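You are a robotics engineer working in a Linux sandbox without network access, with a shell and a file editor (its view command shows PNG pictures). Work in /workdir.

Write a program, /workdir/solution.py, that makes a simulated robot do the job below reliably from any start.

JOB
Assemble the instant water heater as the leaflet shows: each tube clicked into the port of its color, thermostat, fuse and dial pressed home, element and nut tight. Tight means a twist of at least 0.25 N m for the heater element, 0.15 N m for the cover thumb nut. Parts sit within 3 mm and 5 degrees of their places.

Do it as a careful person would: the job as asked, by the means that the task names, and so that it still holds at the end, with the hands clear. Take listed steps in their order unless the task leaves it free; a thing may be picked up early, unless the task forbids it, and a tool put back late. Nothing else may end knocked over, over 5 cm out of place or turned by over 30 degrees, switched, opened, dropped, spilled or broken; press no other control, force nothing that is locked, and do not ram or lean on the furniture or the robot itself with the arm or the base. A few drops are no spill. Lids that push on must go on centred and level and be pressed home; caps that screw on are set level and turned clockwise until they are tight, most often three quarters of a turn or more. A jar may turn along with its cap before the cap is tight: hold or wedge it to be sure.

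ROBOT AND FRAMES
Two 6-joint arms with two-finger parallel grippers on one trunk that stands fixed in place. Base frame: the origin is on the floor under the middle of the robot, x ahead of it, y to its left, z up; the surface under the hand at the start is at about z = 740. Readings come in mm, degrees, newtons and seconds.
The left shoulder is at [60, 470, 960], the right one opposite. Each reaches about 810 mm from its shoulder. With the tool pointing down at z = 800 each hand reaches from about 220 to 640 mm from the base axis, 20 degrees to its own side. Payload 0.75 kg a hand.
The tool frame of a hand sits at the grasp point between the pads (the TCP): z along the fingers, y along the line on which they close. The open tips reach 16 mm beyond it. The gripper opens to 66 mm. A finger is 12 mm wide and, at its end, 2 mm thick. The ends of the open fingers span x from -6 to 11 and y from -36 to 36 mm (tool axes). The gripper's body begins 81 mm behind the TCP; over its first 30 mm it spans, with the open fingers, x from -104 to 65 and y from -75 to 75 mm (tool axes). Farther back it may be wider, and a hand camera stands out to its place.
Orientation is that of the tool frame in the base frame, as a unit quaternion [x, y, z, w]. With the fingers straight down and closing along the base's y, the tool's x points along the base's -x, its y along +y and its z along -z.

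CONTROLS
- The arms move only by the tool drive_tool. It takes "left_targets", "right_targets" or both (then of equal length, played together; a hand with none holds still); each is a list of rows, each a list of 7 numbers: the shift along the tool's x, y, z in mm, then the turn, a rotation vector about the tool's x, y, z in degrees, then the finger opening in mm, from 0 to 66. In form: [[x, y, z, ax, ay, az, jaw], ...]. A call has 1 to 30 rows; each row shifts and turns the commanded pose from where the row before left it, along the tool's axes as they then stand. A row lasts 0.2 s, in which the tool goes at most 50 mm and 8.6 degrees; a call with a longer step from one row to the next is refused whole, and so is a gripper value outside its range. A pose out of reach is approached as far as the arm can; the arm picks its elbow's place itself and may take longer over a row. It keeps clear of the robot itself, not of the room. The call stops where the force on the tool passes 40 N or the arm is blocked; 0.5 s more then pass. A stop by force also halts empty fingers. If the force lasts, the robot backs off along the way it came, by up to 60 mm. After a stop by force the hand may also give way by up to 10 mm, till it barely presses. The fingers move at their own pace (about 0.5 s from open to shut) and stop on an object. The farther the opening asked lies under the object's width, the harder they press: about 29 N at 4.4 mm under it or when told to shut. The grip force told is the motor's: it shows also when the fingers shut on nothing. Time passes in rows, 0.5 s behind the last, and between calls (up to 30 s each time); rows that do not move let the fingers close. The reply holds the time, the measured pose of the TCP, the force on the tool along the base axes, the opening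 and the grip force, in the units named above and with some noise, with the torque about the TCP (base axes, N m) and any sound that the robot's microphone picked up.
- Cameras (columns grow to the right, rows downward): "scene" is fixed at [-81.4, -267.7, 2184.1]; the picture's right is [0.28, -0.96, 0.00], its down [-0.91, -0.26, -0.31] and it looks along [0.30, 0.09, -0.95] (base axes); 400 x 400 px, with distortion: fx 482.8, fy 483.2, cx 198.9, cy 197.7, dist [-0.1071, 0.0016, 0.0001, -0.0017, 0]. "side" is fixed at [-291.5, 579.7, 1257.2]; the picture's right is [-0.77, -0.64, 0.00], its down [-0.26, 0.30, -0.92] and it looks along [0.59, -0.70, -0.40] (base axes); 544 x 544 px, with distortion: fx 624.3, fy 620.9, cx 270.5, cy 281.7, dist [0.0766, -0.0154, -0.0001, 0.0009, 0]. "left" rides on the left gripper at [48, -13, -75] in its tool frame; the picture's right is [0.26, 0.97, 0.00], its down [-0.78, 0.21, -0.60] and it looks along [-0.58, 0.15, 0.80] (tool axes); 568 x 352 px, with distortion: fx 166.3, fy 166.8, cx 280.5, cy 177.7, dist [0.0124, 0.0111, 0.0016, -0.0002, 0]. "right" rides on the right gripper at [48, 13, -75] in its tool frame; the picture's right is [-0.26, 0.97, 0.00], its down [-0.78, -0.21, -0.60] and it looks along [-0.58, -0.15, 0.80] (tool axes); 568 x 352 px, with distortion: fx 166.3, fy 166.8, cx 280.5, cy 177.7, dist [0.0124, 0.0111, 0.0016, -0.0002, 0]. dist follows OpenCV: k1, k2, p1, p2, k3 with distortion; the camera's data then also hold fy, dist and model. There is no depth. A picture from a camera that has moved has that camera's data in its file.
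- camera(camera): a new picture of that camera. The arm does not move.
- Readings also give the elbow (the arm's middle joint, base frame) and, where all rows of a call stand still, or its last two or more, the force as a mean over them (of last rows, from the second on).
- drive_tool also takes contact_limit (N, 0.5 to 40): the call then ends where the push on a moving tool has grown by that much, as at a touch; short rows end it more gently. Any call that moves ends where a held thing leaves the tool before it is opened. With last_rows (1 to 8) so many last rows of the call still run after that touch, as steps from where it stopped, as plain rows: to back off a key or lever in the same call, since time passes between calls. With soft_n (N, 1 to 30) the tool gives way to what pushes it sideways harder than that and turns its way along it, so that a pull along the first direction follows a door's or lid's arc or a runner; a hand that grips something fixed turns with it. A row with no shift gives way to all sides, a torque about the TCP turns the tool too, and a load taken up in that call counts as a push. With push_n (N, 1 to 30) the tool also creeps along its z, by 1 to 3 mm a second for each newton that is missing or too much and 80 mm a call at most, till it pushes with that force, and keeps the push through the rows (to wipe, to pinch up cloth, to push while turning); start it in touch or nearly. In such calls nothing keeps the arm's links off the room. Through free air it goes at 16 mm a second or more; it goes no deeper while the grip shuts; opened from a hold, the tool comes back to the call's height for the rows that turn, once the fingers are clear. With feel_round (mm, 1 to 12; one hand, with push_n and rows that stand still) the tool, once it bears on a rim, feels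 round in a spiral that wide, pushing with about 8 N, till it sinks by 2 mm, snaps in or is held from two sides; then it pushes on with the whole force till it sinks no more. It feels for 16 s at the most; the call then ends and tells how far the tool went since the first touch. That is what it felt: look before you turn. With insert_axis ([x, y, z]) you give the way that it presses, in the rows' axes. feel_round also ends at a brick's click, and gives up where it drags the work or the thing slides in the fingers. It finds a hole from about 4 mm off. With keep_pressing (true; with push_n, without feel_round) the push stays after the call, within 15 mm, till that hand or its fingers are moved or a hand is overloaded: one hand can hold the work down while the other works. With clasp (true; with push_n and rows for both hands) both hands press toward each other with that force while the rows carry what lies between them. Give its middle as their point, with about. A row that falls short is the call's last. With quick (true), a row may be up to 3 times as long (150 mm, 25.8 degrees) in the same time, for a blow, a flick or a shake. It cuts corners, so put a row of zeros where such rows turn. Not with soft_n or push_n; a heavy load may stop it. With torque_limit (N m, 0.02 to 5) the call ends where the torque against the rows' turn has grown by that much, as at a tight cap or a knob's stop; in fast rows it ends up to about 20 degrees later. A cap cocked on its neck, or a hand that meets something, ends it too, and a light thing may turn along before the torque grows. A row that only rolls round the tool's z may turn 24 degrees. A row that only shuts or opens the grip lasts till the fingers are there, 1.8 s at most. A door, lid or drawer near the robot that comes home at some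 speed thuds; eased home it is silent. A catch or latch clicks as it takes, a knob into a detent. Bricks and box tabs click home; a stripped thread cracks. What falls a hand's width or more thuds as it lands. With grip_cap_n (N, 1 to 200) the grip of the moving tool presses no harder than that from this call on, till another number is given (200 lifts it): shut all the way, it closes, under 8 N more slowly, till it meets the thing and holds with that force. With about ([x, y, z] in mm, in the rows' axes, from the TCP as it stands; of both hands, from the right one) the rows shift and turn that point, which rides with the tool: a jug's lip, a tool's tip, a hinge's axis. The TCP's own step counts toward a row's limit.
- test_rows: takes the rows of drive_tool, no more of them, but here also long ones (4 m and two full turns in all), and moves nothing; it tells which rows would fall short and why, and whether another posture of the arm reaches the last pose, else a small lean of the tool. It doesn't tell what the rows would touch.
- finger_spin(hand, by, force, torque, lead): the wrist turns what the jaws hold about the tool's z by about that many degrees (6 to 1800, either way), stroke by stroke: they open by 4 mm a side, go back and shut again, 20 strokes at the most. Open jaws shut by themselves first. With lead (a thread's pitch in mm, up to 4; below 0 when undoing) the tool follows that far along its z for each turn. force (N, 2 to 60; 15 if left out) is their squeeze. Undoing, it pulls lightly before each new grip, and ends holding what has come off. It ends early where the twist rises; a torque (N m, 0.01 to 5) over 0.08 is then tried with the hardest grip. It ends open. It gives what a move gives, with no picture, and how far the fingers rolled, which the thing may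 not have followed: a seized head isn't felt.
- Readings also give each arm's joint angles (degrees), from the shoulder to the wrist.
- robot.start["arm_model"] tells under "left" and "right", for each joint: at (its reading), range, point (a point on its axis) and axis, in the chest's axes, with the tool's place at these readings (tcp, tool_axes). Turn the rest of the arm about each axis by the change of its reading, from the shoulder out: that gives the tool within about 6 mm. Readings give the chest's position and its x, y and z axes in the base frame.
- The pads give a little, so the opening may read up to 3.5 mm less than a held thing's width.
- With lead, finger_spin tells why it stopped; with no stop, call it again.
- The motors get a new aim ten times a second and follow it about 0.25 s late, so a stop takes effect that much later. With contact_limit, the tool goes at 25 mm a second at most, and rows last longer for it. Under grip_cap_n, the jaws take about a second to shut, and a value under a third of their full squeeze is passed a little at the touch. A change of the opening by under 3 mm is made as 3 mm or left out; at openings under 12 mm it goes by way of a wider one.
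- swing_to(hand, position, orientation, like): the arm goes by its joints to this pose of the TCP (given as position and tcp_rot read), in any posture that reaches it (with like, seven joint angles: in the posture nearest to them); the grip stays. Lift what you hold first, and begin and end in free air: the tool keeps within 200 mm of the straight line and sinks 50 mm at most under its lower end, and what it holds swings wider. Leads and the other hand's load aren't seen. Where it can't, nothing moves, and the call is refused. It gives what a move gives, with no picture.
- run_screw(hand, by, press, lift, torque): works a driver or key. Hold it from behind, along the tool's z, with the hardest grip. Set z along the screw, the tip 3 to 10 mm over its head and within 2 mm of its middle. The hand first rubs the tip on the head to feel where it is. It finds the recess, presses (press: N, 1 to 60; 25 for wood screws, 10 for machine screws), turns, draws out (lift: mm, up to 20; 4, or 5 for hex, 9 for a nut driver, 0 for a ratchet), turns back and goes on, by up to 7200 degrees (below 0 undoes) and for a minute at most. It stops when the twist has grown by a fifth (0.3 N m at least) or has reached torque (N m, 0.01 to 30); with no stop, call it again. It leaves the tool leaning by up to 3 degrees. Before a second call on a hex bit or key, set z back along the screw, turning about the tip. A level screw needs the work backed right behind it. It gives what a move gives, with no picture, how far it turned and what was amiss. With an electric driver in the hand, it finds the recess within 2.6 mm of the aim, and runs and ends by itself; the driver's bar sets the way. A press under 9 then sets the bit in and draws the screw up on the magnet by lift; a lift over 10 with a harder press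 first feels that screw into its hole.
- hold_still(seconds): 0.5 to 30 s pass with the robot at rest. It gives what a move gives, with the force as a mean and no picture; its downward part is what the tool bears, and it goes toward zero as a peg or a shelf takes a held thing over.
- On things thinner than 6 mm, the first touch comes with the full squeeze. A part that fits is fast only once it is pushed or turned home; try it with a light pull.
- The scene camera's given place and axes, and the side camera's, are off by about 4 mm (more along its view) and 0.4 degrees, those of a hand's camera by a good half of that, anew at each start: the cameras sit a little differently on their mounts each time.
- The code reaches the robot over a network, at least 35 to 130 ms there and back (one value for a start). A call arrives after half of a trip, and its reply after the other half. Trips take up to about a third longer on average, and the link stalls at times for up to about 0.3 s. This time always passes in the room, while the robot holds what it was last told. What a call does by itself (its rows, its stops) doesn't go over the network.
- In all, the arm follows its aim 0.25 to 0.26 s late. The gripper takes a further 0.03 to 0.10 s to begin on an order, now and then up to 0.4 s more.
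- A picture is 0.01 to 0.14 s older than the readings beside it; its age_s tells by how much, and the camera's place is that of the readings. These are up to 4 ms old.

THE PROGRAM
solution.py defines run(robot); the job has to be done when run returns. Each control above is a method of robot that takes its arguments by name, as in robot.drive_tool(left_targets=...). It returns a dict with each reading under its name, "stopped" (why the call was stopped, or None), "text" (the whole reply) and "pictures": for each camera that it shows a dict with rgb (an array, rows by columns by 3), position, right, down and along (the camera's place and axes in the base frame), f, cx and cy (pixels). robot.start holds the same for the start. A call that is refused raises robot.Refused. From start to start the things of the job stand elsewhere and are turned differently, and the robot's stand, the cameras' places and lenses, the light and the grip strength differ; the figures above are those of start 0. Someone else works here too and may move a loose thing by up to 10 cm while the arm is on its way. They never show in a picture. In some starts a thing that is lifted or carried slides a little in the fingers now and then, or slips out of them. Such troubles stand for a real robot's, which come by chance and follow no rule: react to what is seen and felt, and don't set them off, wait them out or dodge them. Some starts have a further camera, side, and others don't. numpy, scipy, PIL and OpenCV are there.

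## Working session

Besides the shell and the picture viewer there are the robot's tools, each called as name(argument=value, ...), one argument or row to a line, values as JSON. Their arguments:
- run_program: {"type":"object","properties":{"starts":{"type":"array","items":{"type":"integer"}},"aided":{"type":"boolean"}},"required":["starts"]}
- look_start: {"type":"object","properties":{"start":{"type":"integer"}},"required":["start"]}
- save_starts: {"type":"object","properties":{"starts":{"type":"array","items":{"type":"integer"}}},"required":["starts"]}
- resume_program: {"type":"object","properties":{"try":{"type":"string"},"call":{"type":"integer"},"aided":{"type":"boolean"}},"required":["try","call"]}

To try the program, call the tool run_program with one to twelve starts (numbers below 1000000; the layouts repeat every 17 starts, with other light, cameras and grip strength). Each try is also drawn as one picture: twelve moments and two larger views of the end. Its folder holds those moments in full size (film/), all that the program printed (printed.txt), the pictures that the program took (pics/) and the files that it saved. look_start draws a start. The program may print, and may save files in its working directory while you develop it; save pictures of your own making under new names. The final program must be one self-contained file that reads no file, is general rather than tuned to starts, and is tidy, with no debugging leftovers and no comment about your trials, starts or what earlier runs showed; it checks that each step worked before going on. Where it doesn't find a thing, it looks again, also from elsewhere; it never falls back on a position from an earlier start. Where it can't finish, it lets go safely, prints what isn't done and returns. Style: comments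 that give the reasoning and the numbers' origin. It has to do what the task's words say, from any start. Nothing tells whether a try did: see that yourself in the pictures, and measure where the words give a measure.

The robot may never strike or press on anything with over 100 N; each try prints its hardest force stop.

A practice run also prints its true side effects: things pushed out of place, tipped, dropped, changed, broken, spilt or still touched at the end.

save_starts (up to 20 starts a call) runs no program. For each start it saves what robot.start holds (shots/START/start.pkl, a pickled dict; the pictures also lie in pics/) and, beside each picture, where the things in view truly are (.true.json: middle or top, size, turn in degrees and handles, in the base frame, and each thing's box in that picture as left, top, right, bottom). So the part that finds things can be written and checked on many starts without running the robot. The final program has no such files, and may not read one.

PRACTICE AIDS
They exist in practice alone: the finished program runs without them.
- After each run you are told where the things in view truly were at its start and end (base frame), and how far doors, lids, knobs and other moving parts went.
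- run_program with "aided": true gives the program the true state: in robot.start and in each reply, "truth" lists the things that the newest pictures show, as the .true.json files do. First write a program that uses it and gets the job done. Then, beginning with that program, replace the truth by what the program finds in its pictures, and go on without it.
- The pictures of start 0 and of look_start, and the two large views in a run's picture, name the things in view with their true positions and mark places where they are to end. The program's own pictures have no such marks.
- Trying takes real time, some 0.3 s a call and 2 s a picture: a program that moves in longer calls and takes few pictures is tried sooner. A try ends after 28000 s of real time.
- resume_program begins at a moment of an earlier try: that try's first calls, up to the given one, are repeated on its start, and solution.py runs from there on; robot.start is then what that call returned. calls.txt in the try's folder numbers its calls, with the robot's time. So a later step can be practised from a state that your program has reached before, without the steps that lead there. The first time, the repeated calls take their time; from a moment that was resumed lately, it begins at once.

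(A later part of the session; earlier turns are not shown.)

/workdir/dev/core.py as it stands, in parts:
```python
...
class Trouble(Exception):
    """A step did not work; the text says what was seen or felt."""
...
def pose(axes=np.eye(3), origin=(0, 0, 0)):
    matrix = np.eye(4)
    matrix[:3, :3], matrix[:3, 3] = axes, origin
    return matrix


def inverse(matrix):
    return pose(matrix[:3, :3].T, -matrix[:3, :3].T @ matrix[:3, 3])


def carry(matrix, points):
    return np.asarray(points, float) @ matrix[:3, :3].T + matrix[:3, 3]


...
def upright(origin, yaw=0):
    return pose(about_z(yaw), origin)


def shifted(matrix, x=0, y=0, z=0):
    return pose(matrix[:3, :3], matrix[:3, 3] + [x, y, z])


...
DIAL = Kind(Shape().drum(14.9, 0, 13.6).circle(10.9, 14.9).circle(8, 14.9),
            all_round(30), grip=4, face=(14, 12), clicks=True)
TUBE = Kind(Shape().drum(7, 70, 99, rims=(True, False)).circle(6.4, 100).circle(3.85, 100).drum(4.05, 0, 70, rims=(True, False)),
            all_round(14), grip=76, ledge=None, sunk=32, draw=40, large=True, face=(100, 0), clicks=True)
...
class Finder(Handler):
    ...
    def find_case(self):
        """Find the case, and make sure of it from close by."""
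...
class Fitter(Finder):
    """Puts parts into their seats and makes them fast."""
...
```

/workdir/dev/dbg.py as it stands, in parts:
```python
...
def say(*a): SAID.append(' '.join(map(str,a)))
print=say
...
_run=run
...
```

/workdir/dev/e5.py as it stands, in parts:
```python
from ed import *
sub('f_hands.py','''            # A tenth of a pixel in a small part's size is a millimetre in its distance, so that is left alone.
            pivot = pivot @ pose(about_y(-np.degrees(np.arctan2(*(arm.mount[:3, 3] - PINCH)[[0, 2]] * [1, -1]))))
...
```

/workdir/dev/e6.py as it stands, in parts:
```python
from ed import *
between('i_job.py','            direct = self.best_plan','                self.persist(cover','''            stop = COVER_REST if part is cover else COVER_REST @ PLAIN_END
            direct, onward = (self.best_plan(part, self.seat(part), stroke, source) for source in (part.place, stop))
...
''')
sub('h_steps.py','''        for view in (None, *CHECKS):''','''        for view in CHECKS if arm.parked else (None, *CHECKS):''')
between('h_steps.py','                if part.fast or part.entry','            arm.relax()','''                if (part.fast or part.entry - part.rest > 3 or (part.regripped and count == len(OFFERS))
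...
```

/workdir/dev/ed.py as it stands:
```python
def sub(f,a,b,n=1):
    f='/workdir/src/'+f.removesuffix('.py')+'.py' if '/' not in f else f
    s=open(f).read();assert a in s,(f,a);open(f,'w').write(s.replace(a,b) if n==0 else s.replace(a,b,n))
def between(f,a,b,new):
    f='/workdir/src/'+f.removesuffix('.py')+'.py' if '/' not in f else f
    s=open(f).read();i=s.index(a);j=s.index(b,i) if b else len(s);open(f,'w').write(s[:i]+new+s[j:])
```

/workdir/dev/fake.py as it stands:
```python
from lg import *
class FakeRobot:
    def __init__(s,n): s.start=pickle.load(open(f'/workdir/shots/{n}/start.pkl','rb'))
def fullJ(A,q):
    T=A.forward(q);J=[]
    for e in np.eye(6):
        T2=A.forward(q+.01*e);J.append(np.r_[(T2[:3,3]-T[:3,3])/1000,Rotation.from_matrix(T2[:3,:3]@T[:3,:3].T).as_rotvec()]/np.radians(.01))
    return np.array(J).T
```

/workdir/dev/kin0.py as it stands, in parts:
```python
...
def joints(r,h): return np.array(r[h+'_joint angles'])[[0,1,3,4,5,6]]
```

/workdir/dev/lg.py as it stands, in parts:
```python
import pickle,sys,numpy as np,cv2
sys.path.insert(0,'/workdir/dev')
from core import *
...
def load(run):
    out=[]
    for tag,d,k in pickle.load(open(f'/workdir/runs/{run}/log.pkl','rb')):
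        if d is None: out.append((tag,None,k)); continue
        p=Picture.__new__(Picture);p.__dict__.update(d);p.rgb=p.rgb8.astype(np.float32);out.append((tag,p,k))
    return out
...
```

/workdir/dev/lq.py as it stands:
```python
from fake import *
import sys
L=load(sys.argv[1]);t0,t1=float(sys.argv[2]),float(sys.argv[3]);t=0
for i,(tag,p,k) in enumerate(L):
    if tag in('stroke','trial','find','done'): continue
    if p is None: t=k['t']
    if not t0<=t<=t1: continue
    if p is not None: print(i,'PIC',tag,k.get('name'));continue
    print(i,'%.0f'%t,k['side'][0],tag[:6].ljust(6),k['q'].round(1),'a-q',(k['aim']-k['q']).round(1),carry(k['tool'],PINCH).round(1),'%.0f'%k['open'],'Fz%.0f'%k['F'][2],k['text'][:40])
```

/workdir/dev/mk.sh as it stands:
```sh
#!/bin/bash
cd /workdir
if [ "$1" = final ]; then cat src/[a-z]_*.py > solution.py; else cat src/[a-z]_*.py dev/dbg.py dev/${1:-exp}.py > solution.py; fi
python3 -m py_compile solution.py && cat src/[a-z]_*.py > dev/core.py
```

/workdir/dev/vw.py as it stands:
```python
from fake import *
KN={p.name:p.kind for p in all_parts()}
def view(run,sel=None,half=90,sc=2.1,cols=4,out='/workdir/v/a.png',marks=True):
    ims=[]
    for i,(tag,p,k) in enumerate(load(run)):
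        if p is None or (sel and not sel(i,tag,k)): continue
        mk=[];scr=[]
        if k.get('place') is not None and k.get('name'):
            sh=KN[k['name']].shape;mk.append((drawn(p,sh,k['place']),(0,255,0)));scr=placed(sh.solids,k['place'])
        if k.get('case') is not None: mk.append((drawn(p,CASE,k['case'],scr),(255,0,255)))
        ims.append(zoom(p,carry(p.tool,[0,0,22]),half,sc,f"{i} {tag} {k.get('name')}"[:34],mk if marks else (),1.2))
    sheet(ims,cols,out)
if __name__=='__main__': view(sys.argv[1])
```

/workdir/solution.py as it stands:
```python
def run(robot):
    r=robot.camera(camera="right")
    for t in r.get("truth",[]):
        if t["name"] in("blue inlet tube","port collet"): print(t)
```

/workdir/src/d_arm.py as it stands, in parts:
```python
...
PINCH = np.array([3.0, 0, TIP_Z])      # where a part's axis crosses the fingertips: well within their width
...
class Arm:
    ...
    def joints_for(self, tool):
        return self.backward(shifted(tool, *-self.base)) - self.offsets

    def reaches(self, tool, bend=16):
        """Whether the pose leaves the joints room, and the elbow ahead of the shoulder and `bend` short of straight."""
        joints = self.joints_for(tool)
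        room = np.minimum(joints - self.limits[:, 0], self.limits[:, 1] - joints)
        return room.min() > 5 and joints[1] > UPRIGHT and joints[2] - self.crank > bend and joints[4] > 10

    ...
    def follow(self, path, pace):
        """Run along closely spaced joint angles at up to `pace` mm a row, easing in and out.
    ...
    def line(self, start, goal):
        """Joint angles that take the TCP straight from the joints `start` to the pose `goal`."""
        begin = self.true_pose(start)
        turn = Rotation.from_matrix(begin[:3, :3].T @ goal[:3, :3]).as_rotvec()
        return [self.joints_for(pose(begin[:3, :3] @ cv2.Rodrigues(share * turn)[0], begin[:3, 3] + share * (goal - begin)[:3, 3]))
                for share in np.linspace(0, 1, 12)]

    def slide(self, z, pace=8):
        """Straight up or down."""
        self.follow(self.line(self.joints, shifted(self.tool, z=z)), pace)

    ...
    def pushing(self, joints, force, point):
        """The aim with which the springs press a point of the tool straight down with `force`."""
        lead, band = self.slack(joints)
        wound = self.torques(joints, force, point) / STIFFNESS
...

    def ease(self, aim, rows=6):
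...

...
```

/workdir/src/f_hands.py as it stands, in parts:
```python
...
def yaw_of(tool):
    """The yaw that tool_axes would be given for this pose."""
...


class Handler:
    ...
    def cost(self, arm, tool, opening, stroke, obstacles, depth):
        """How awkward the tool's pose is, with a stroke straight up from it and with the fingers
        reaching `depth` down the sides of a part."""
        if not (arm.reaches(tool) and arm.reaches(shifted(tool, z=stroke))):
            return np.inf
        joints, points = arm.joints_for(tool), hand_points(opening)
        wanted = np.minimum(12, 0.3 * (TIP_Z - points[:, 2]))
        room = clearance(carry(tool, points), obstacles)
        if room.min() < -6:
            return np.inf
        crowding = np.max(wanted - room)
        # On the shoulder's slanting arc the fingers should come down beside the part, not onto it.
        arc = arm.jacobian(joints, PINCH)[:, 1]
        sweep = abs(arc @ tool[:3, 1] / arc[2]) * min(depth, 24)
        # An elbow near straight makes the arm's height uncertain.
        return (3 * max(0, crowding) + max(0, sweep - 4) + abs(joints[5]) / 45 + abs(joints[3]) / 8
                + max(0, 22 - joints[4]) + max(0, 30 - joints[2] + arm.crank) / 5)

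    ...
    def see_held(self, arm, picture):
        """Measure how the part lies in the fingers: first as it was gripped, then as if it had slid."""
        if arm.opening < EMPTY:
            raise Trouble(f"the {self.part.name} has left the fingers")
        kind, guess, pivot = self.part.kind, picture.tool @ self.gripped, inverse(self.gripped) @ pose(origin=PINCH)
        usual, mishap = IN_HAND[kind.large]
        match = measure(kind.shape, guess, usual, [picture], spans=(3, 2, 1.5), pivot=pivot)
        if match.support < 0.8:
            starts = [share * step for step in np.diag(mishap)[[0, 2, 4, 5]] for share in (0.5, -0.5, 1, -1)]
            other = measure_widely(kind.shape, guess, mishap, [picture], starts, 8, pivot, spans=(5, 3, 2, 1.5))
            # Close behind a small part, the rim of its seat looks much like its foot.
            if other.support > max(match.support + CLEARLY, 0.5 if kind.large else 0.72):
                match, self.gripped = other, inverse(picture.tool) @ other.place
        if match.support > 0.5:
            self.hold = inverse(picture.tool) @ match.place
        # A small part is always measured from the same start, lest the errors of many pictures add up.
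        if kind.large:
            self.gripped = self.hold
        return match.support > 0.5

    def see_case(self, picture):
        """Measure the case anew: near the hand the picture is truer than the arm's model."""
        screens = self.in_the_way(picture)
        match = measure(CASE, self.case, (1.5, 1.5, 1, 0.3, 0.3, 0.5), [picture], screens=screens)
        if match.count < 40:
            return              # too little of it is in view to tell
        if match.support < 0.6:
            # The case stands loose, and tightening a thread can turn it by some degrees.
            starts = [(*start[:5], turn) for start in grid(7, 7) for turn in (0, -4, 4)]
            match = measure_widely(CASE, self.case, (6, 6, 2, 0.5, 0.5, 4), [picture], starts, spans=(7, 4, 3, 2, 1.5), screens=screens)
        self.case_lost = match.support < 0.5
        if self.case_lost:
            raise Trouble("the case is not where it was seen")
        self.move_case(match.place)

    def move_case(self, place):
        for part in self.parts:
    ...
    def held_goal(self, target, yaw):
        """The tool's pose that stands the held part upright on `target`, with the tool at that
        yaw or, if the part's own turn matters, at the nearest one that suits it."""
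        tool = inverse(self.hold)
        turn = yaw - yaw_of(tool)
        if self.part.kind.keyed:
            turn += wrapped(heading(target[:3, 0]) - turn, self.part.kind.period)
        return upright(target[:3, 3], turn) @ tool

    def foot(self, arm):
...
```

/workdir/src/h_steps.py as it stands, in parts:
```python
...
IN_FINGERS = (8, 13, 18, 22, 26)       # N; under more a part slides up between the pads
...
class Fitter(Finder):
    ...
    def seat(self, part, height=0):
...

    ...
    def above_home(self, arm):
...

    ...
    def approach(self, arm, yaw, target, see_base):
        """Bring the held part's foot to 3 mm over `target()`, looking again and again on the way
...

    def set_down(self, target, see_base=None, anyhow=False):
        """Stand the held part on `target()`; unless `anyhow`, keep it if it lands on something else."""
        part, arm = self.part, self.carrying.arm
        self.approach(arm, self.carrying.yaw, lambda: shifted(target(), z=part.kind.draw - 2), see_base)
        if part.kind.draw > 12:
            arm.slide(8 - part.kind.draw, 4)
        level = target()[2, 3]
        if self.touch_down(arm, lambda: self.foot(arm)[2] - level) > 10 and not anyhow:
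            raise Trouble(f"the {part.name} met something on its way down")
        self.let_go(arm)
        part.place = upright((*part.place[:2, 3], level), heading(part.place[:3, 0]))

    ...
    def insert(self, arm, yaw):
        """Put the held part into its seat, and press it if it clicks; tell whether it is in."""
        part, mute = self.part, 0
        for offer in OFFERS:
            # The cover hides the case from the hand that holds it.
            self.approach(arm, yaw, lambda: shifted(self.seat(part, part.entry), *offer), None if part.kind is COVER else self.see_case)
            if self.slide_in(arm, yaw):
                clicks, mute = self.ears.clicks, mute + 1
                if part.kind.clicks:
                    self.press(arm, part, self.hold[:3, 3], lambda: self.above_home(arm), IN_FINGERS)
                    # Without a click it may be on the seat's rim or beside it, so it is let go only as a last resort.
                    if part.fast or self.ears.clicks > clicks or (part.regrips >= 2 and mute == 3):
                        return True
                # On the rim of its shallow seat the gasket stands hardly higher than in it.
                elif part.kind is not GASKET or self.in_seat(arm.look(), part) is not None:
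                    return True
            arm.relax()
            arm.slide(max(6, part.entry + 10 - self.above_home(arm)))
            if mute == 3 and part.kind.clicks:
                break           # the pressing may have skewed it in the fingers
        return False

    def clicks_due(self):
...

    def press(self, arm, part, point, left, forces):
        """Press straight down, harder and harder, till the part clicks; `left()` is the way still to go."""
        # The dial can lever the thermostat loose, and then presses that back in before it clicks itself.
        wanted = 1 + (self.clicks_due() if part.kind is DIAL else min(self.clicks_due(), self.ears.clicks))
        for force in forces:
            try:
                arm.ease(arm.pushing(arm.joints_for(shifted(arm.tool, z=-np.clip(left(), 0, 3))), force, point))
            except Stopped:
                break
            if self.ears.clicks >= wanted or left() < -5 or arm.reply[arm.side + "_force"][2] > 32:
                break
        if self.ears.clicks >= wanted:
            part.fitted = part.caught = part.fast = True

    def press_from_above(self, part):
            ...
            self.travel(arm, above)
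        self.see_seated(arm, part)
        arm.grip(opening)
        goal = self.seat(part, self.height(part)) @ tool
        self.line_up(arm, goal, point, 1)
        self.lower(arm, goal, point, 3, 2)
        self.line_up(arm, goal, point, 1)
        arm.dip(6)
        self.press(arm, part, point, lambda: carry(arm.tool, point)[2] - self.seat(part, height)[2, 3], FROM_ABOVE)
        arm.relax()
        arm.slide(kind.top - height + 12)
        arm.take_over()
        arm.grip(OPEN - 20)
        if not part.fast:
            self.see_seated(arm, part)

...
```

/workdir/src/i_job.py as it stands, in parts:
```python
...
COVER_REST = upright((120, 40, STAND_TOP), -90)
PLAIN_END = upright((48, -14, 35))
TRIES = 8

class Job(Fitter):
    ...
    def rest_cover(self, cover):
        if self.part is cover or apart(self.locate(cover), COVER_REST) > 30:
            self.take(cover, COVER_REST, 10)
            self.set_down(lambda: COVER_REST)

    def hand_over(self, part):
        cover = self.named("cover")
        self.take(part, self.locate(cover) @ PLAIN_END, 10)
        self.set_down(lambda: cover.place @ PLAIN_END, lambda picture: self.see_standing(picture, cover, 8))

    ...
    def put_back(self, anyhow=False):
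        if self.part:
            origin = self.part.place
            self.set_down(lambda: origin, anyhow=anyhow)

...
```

```bash
cd /workdir; cp -r src old/src_031; cat > /tmp/e2.py <<'E'
import sys;sys.path.insert(0,'/workdir/dev')
from ed import *
# reach check and wider swivel search
sub('f_hands.py','''        return upright(target[:3, 3], turn) @ tool
''','''        goal = upright(target[:3, 3], turn) @ tool
        if self.carrying.arm.bend(goal) < 8:
            raise Trouble(f"the {self.part.name} lies too far askew in the fingers")
        return goal
''')
sub('f_hands.py','''for share in (0.5, -0.5, 1, -1)]
''','''for share in (0.5, -0.5, 1, -1)]
            starts += [(0, 0, 0, 0, swivel, 0) for swivel in (14, -14, 22, -22) if kind is TUBE]
''')
sub('f_hands.py','''max(0, 30 - joints[2] + arm.crank) / 5)''','''max(0, 30 - arm.bend(tool)) / 5)''')
sub('d_arm.py','''    def reaches(self, tool, bend=16):''','''    def bend(self, tool):
        """How far the elbow is short of straight at this pose."""
        return self.joints_for(tool)[2] - self.crank

    def reaches(self, tool, bend=16):''')
sub('h_steps.py','''    def set_down(self, target, see_base=None, anyhow=False):''','''    def set_down(self, yaw, target, see_base=None, anyhow=False):''')
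sub('h_steps.py','''self.approach(arm, self.carrying.yaw, lambda''','''self.approach(arm, yaw, lambda''')
sub('i_job.py','''self.set_down(lambda: COVER_REST)''','''self.set_down(self.carrying.yaw, lambda: COVER_REST)''')
sub('i_job.py','''self.set_down(lambda: cover.place @ PLAIN_END,''','''self.set_down(self.carrying.yaw, lambda: cover.place @ PLAIN_END,''')
sub('i_job.py','''self.set_down(lambda: origin, anyhow=anyhow)''','''self.set_down(yaw_of(origin @ inverse(self.hold)), lambda: origin, anyhow=anyhow)''')
sub('i_job.py','''                if self.case_lost:
                    self.find_case()
''','''                if self.case_lost:
                    self.find_case()
                if attempt and attempt % 2 == 0:
                    self.put_back()
''')
sub('i_job.py','TRIES = 8','TRIES = 10')
sub('h_steps.py','''                    self.press(arm, part, self.hold[:3, 3], lambda: self.above_home(arm), IN_FINGERS)
''','''                    # A short part has drawn the hand to its seat; a tube would just lean.
                    tool = self.held_goal(self.seat(part), yaw) if part.kind is TUBE else arm.tool
                    self.press(arm, part, tool, self.hold[:3, 3], lambda: self.above_home(arm), IN_FINGERS)
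''')
sub('h_steps.py','''            arm.slide(max(6, part.entry + 10 - self.above_home(arm)))
''','''            clear = self.seat(part, max(part.entry + 10, self.above_home(arm) + 6))
            arm.follow(arm.line(arm.joints, self.held_goal(clear, yaw)), 8)
''')
between('h_steps.py','    def press(self, arm','        if self.ears.clicks >= wanted:\n            part.fitted','''    def press(self, arm, part, tool, point, left, forces):
        """Press straight down along the line through the pose `tool`, harder and harder, till the
        part clicks; `left()` is the way still to go."""
        # The dial can lever the thermostat loose, and then presses that back in before it clicks itself.
        wanted = 1 + (self.clicks_due() if part.kind is DIAL else min(self.clicks_due(), self.ears.clicks))
        aside = np.zeros(2)
        for force in forces:
            depth = (tool - arm.tool)[2, 3] + np.clip(left(), 0, 3)
            try:
                arm.ease(arm.pushing(arm.joints_for(shifted(tool, *aside, -depth)), force, point))
            except Stopped:
                break
            if self.ears.clicks >= wanted or left() < -5 or arm.reply[arm.side + "_force"][2] > 32:
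                break
            # Under load a stretched arm creeps inward, so the next aim makes up for that.
            aside = np.clip(aside + 0.7 * (carry(tool, PINCH) - carry(arm.tool, PINCH))[:2], -4, 4)
''')
sub('h_steps.py','''self.press(arm, part, point, lambda: carry''','''self.press(arm, part, arm.tool, point, lambda: carry''')
E
python3 /tmp/e2.py; dev/mk.sh full; cd dev; python3 lq.py 031_start23 345 460 | cut -c1-150 | grep -v nudge | head -50; python3 - <<'E'
from vw import *
L=load('031_start23')
for i,(tag,p,k) in enumerate(L):
    if tag=='trial' and k['name'] in('gasket','thermostat'): print(i,k['t'],k['name'],k['a'].round(1),k['b'].round(1),k['ok'],k['F'])
idx=[i for i,(t,p,k) in enumerate(L) if p is not None and k.get('name')=='gasket'];print(idx)
idx=idx[:8]+idx[-8:]
view('031_start23',lambda i,t,k:i in idx,half=90,sc=2,cols=4)
E
```

```text
154 347 l follow [-88.4  18.6  80.6  -0.   69.2  -2. ] a-q [ 0.1 -1.1 -0.8 -0.2  0.1  0.3] [ 88.4 -16.8 965.7] 7 Fz0 
155 PIC held gasket
156 PIC standing cover
157 350 l follow [-87.8  27.5  79.9  -0.6  70.   -1. ] a-q [-0.1 -0.9 -1.   0.2  0.2 -0.2] [ 91.1 -12.7 894.5] 7 Fz-2 
158 PIC held gasket
159 PIC standing cover
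160 352 l dip    [-87.8  28.9  79.7  -0.6  70.3  -1. ] a-q [-0.1 -0.7 -0.8  0.2 -0.2 -0.2] [ 91.4 -10.6 883.2] 7 Fz-1 
161 PIC held gasket
162 PIC standing cover
164 356 l dip    [-87.9  29.1  79.5  -0.7  69.9  -1.2] a-q [-0.  -0.5 -0.7 -0.1  0.4  0. ] [ 90.5 -12.7 882.8] 7 Fz3 
165 357 l dip    [-87.8  29.2  79.7  -0.8  69.9  -1.1] a-q [-0.1 -0.3 -0.8 -0.   0.4 -0. ] [ 90.5 -11.9 880.8] 7 Fz1 
166 358 l dip    [-87.9  29.9  79.8  -0.8  69.6  -1.2] a-q [-0.  -0.2 -0.9 -0.   0.7 -0. ] [ 90.3 -11.4 875. ] 7 Fz2 
167 359 l dip    [-87.9  30.1  79.8  -0.7  69.8  -1.2] a-q [-0.  -0.1 -1.  -0.1  0.5  0. ] [ 90.4 -10.3 872.9] 7 Fz4 
168 360 l dip    [-87.9  30.4  79.4  -0.8  70.3  -1.2] a-q [-0.   0.1 -0.6 -0.   0.  -0. ] [ 90.3 -10.2 872.4] 7 Fz4 
169 362 l dip    [-87.9  30.5  79.3  -0.8  70.3  -1.2] a-q [-0.   0.4 -0.5 -0.   0.   0. ] [ 90.3 -10.5 872. ] 7 Fz9 
170 363 l ease   [-87.9  30.5  79.2  -0.7  70.4  -1.2] a-q [ 0.  -1.2 -0.6 -0.1 -0.   0.1] [ 90.4 -10.5 872.1] 7 Fz1 
171 364 l grip   [-87.9  30.4  79.3  -0.6  69.7  -1.4] a-q [ 0.1 -1.1 -0.7 -0.2  0.7  0.2] [ 90.4 -12.9 872.3] 18 Fz1 
172 366 l follow [-87.9  29.7  78.3  -0.7  71.3  -1.1] a-q [-0.  -1.2 -0.9  0.1  0.4 -0.2] [ 90.5 -13.1 883.7] 18 Fz-0 
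173 370 l follow [-87.9  20.7  78.2  -0.6  72.   -1.3] a-q [ 0.  -1.1 -0.7 -0.1  0.1  0.1] [ 90.8 -17.4 960.1] 18 Fz-0 
174 376 l follow [-15.7  -8.1 116.   -0.1  76.4  -4.2] a-q [ 0.1 -0.6 -0.7 -0.1 -0.1  0. ] [347.4 390.4 959.6] 18 Fz-1 
175 381 r follow [81.9 16.6 84.8  2.1 69.8 -6.9] a-q [ 0.2 -1.4 -0.2 -0.3 -0.2  0.3] [126.4  -0.4 960.6] 26 Fz-0 
176 383 r follow [81.9 23.9 84.8  2.  70.3 -6.8] a-q [ 0.2 -1.4 -0.2 -0.1 -0.7  0.1] [125.7  -6.1 900.1] 26 Fz-2 
177 PIC standing gasket
179 389 r dip    [82.  27.6 84.8  2.  69.2 -7. ] a-q [ 0.1 -0.8 -0.2 -0.2 -0.4  0.3] [125.2  -6.7 869.8] 26 Fz-0 
180 390 r dip    [82.  27.6 84.9  2.  69.  -7. ] a-q [ 0.1 -0.2 -0.3 -0.2 -0.1  0.3] [125.2  -6.4 869.6] 26 Fz5 
181 391 r dip    [82.  27.9 84.3  1.9 69.7 -7. ] a-q [ 0.1 -0.2  0.3 -0.2 -0.8  0.3] [125.4  -6.4 869.4] 26 Fz9 
182 393 r dip    [81.9 27.5 84.5  2.1 69.3 -7.1] a-q [ 0.2 -2.2  0.1 -0.4 -0.4  0.4] [125.3  -5.  872.4] 26 Fz-3 
183 394 r dip    [82.  26.9 84.6  2.  69.4 -6.9] a-q [ 0.1 -2.3 -0.  -0.2 -0.6  0.2] [125.2  -5.3 876.8] 26 Fz-4 
184 PIC standing gasket
185 395 r dip    [82.  27.8 84.4  2.  69.3 -7. ] a-q [ 0.1 -0.8  0.2 -0.2 -0.4  0.3] [125.3  -5.2 870.4] 26 Fz2 
186 397 r grip   [82.  27.8 84.5  2.  69.2 -7. ] a-q [ 0.1 -0.9  0.2 -0.2 -0.4  0.3] [125.2  -5.1 869.9] 8 Fz3 
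187 399 r follow [82.  27.6 82.7  2.  71.1 -7. ] a-q [-0.  -1.6  0.1  0.  -0.3  0.1] [125.6  -2.3 879.9] 8 Fz-1 
188 401 r follow [82.  18.  82.   1.9 71.6 -7. ] a-q [-0.  -1.7 -0.1  0.1 -0.4 -0.1] [126.9   6.  963.3] 8 Fz-1 
189 406 r follow [32.7 29.9 63.1  1.8 80.  -5.1] a-q [-0.2 -1.5 -0.6  0.1 -0.  -0.4] [ 506.6 -183.   962.6] 7 Fz2 
190 PIC held gasket
191 409 r follow [32.7 37.2 62.6  1.7 81.2 -5.4] a-q [ 0.1 -1.7 -0.3  0.1 -0.2  0.1] [ 502.3 -186.8  898.5] 7 Fz-1 
192 PIC held gasket
193 410 r dip    [32.7 37.6 62.7  1.6 80.9 -5.3] a-q [ 0.1 -0.6 -0.4  0.2  0.   0.1] [ 502.5 -186.8  894.1] 7 Fz1 
194 411 r dip    [32.7 38.1 62.6  1.6 81.  -5.4] a-q [ 0.1 -0.7 -0.3  0.1 -0.1  0.1] [ 501.8 -187.1  889.5] 7 Fz-0 
195 PIC held gasket
197 414 r dip    [32.8 38.8 62.5  2.  80.9 -5.2] a-q [-0.  -0.5 -0.3  0.1  0.  -0.1] [ 500.7 -185.5  883.6] 7 Fz3 
198 418 r circle [32.9 39.  62.3  1.9 81.4 -5.2] a-q [-0.1 -0.6 -0.1  0.2 -0.4 -0.2] [ 499.2 -185.7  882.9] 7 Fz3 
200 420 r ease   [32.9 39.  62.3  1.8 81.7 -5.3] a-q [ 0.1 -1.2 -0.8  0.1 -0.2  0. ] [ 498.7 -186.8  883.1] 7 Fz-1 
201 422 r follow [32.9 39.  60.3  1.8 83.9 -5.3] a-q [ 0.  -1.8  0.1  0.1 -0.4  0.1] [ 499.9 -186.4  893. ] 7 Fz-2 
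202 PIC held gasket
203 423 r dip    [32.9 39.5 60.3  1.7 83.8 -5.3] a-q [-0.  -1.1  0.   0.1 -0.3  0.1] [ 499.7 -186.6  888.8] 7 Fz2 
204 PIC held gasket
206 426 r dip    [32.9 39.9 60.5  1.6 83.4 -5.2] a-q [-0.  -0.4 -0.2  0.2 -0.1  0. ] [ 499.9 -187.1  883.4] 7 Fz5 
207 430 r circle [32.9 40.2 60.2  1.5 83.8 -5.2] a-q [-0.  -0.6  0.2  0.2 -0.6 -0. ] [ 499.8 -187.2  883.4] 7 Fz5 
209 432 r ease   [32.9 40.3 60.   1.4 84.1 -5.2] a-q [ 0.  -1.4 -0.6  0.1 -0.2  0. ] [ 499.7 -188.   883.4] 7 Fz-2 
199 418.4 gasket [ 0.4 -0.3  7.1] [1.2 0.6 2. ] False 2.9
208 430.2 gasket [ 0.2 -1.1  7. ] [-0.3  0.1  2.7] False 4.7
220 449.2 gasket [-0.2 -1.9  7.6] [ 0.1 -1.4  2.3] False 5.0
230 462.6 gasket [1.  0.4 7.9] [1.7 1.1 2.1] False 2.6
240 476.1 gasket [ 1.8 -2.5  5.6] [ 1.7 -2.1  2.2] False 5.3
249 488.1 gasket [-1.5  0.5  5.8] [-1.5  0.   2.7] False 5.4
262 505.8 gasket [ 0.8 -1.2  6.8] [0.8 0.5 2.7] False 2.6
316 591.8 gasket [-0.1 -1.6  7.1] [ 0.5  0.3 -0.1] True 1.4
608 1048.8 thermostat [ 0.1 -1.3  8. ] [ 1.1 -0.2 -0. ] True -1.5
623 1071.0 thermostat [ 0.2 -0.8  6.6] [ 0.5 -0.2  0.2] True 0.0
640 1096.9 thermostat [-0.1 -2.6  7.4] [-1.1 -3.   4. ] False 5.9
654 1115.7 thermostat [0.5 1.4 5.8] [ 0.6 -0.1  4. ] False 5.3
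669 1135.7 thermostat [1.8 0.5 5. ] [ 0.6 -0.2  0.8] True 0.6
723 1223.2 thermostat [ 1.  -1.8  6.1] [ 0.6 -0.7  0.4] True 1.1
[141, 147, 155, 158, 161, 177, 184, 190, 192, 195, 202, 204, 211, 213, 223, 226, 233, 234, 243, 245, 252, 253, 267, 269, 271, 285, 291, 304, 306, 310, 317, 321, 323, 326, 339]
```

View /workdir/v/a.png

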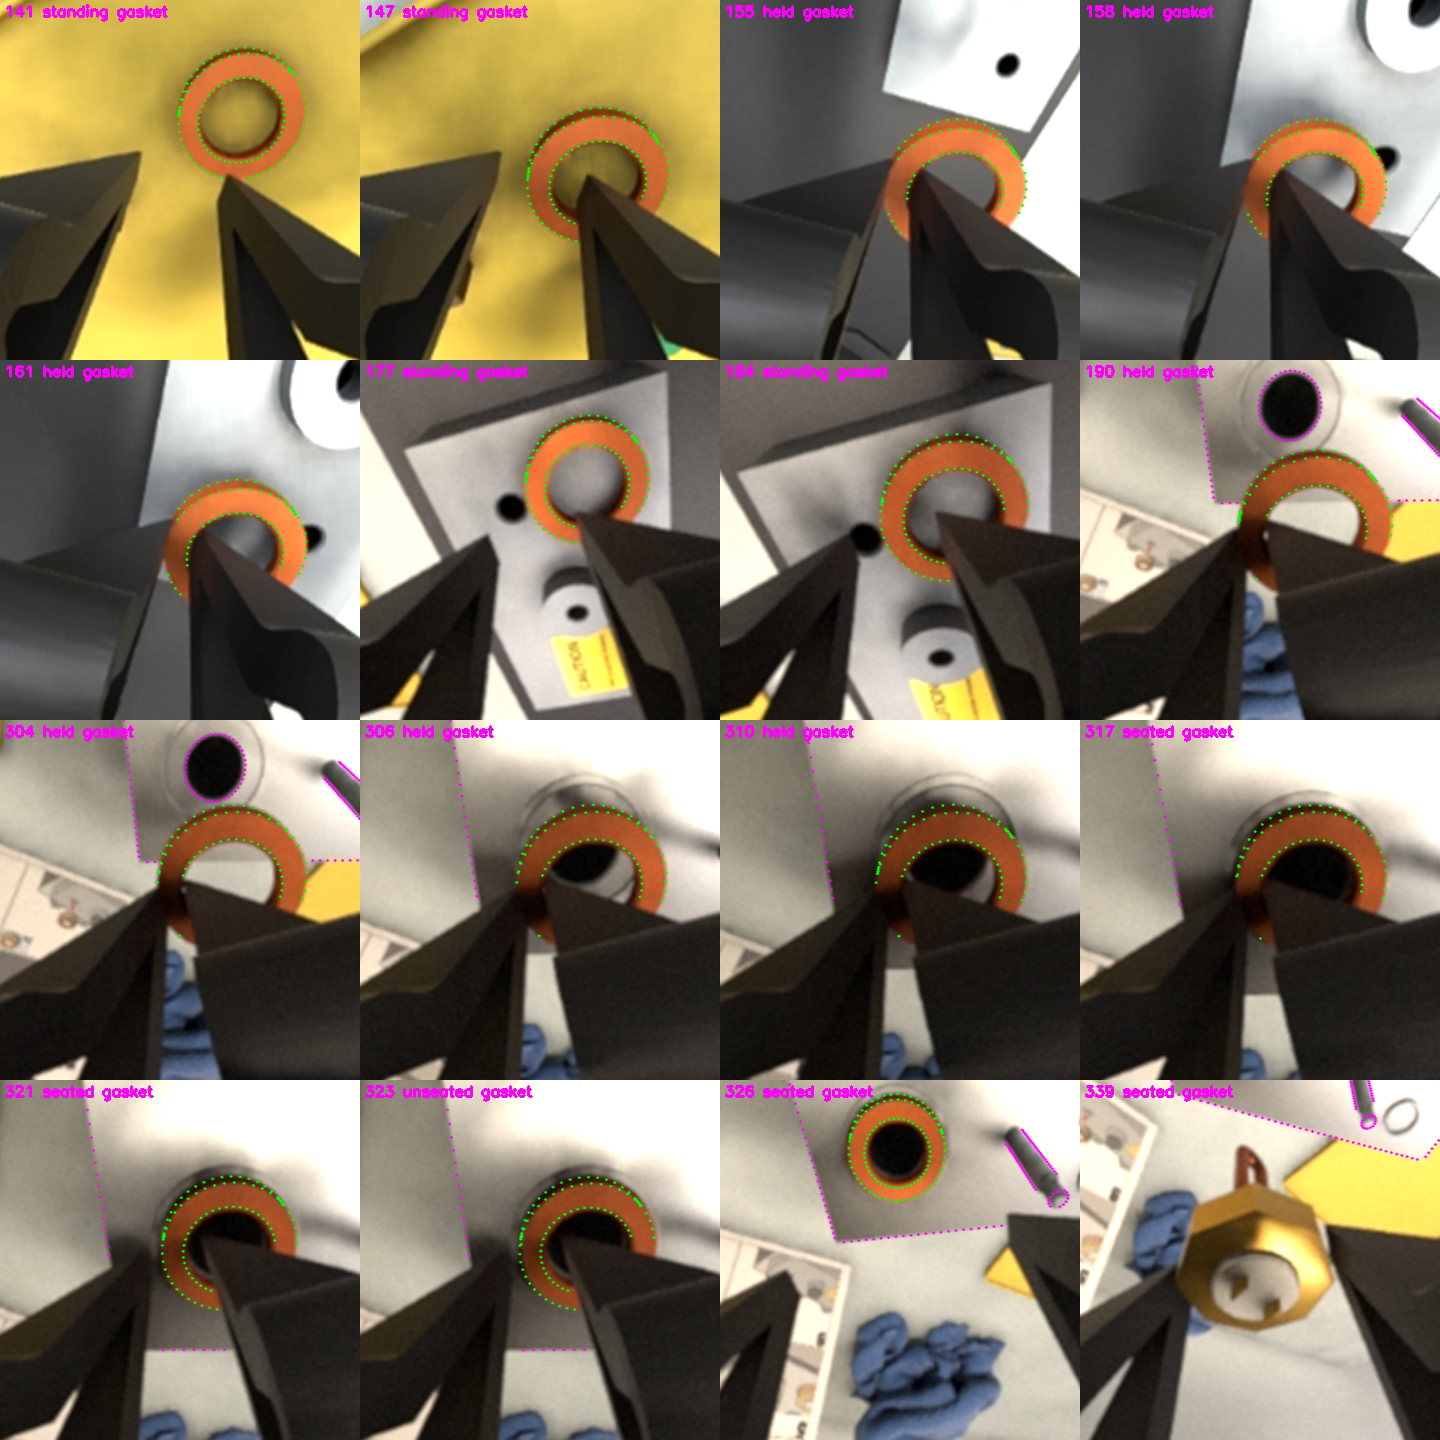

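```bash
cd /workdir/dev; python3 - <<'E'
from vw import *
L=load('031_start27')
for i,(tag,p,k) in enumerate(L):
    if tag=='trial' and k['name'] in('thermostat',): print(i,k['t'],k['name'],k['a'].round(1),k['b'].round(1),k['ok'],k['F'])
idx=[i for i,(t,p,k) in enumerate(L) if p is not None and k.get('name')=='thermostat'];print(idx)
idx=idx[4:12]+idx[-4:]
view('031_start27',lambda i,t,k:i in idx,half=60,sc=3,cols=4)
E
```

```text
415 777.8 thermostat [ 0.1 -0.8  5.6] [-0.2 -1.2  4.6] False 7.4
428 795.9 thermostat [-1.3  0.4  5.8] [-1.2  0.4  5.3] False 9.1
437 808.5 thermostat [-1.3  1.5  7.7] [-2.3  2.5  5. ] False 6.6
448 824.8 thermostat [ 0.1 -1.6  6.5] [-1.2 -0.5  4.5] False 7.0
459 840.4 thermostat [-1.9 -0.3  8.2] [-2.2  0.1  4.8] False 6.8
472 859.3 thermostat [1.5 0.5 4.9] [0.7 1.  3.9] False 12.6
482 872.9 thermostat [-1.3  0.9  6.5] [-1.4  1.2  5.5] False 10.0
528 951.0 thermostat [-0.3 -0.4  5.8] [ 0.2 -0.3  1.1] True 0.0
[347, 356, 364, 367, 373, 390, 396, 404, 406, 409, 418, 421, 431, 433, 440, 443, 451, 453, 462, 465, 475, 478, 487, 489, 492, 504, 510, 518, 520, 523]
```

View /workdir/v/a.png

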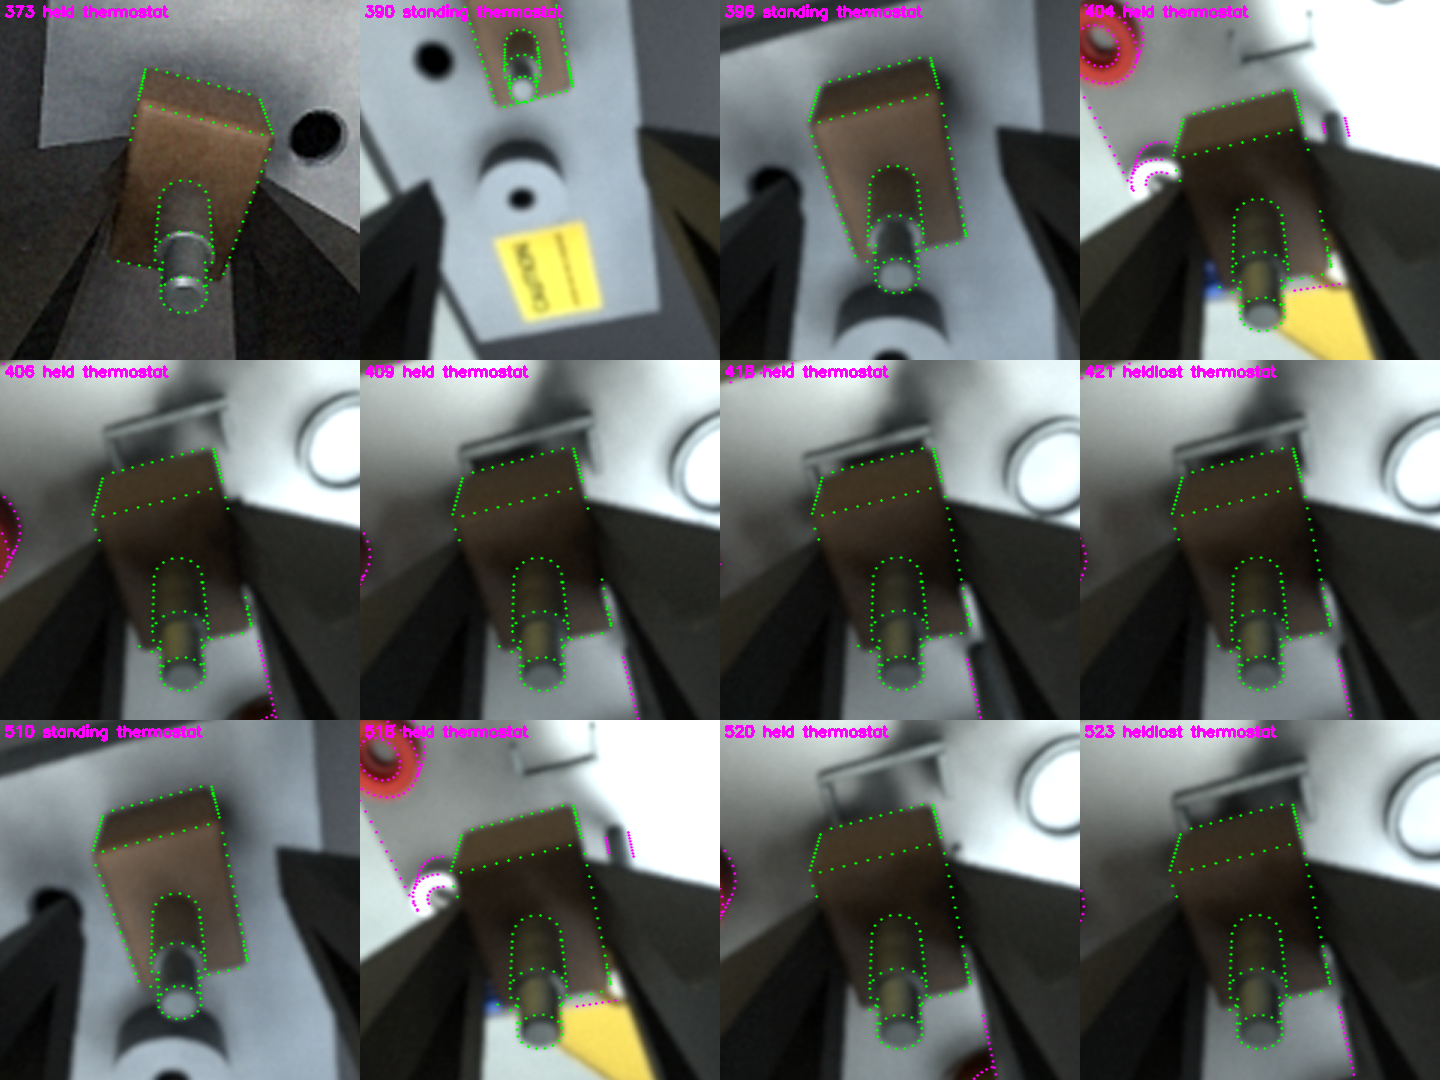

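```bash
cd /workdir; cat > dev/hook.py <<'E'

_ins=Fitter.insert;ONCE=[]
def ins(self,arm,yaw):
    key=int(abs(self.robot.start['left_position'][0])*10)%6
    if not ONCE and len(self.done)=={0:1,1:10,2:11,3:6}.get(key):
        ONCE.append(1);say('HOOK',self.part.name);return False
    return _ins(self,arm,yaw)
Fitter.insert=ins
def main(robot): _run(robot)
E
dev/mk.sh hook; python3 dev/lint.py dev/core.py
```

```text
no attr self note_done 1724
no attr self report_find 1278
no attr self report 1614
no attr self note_trouble 1758
unused [] []
long [691, 839, 922, 928, 1015, 1053, 1147, 1446, 1754, 1788, 1801]
```

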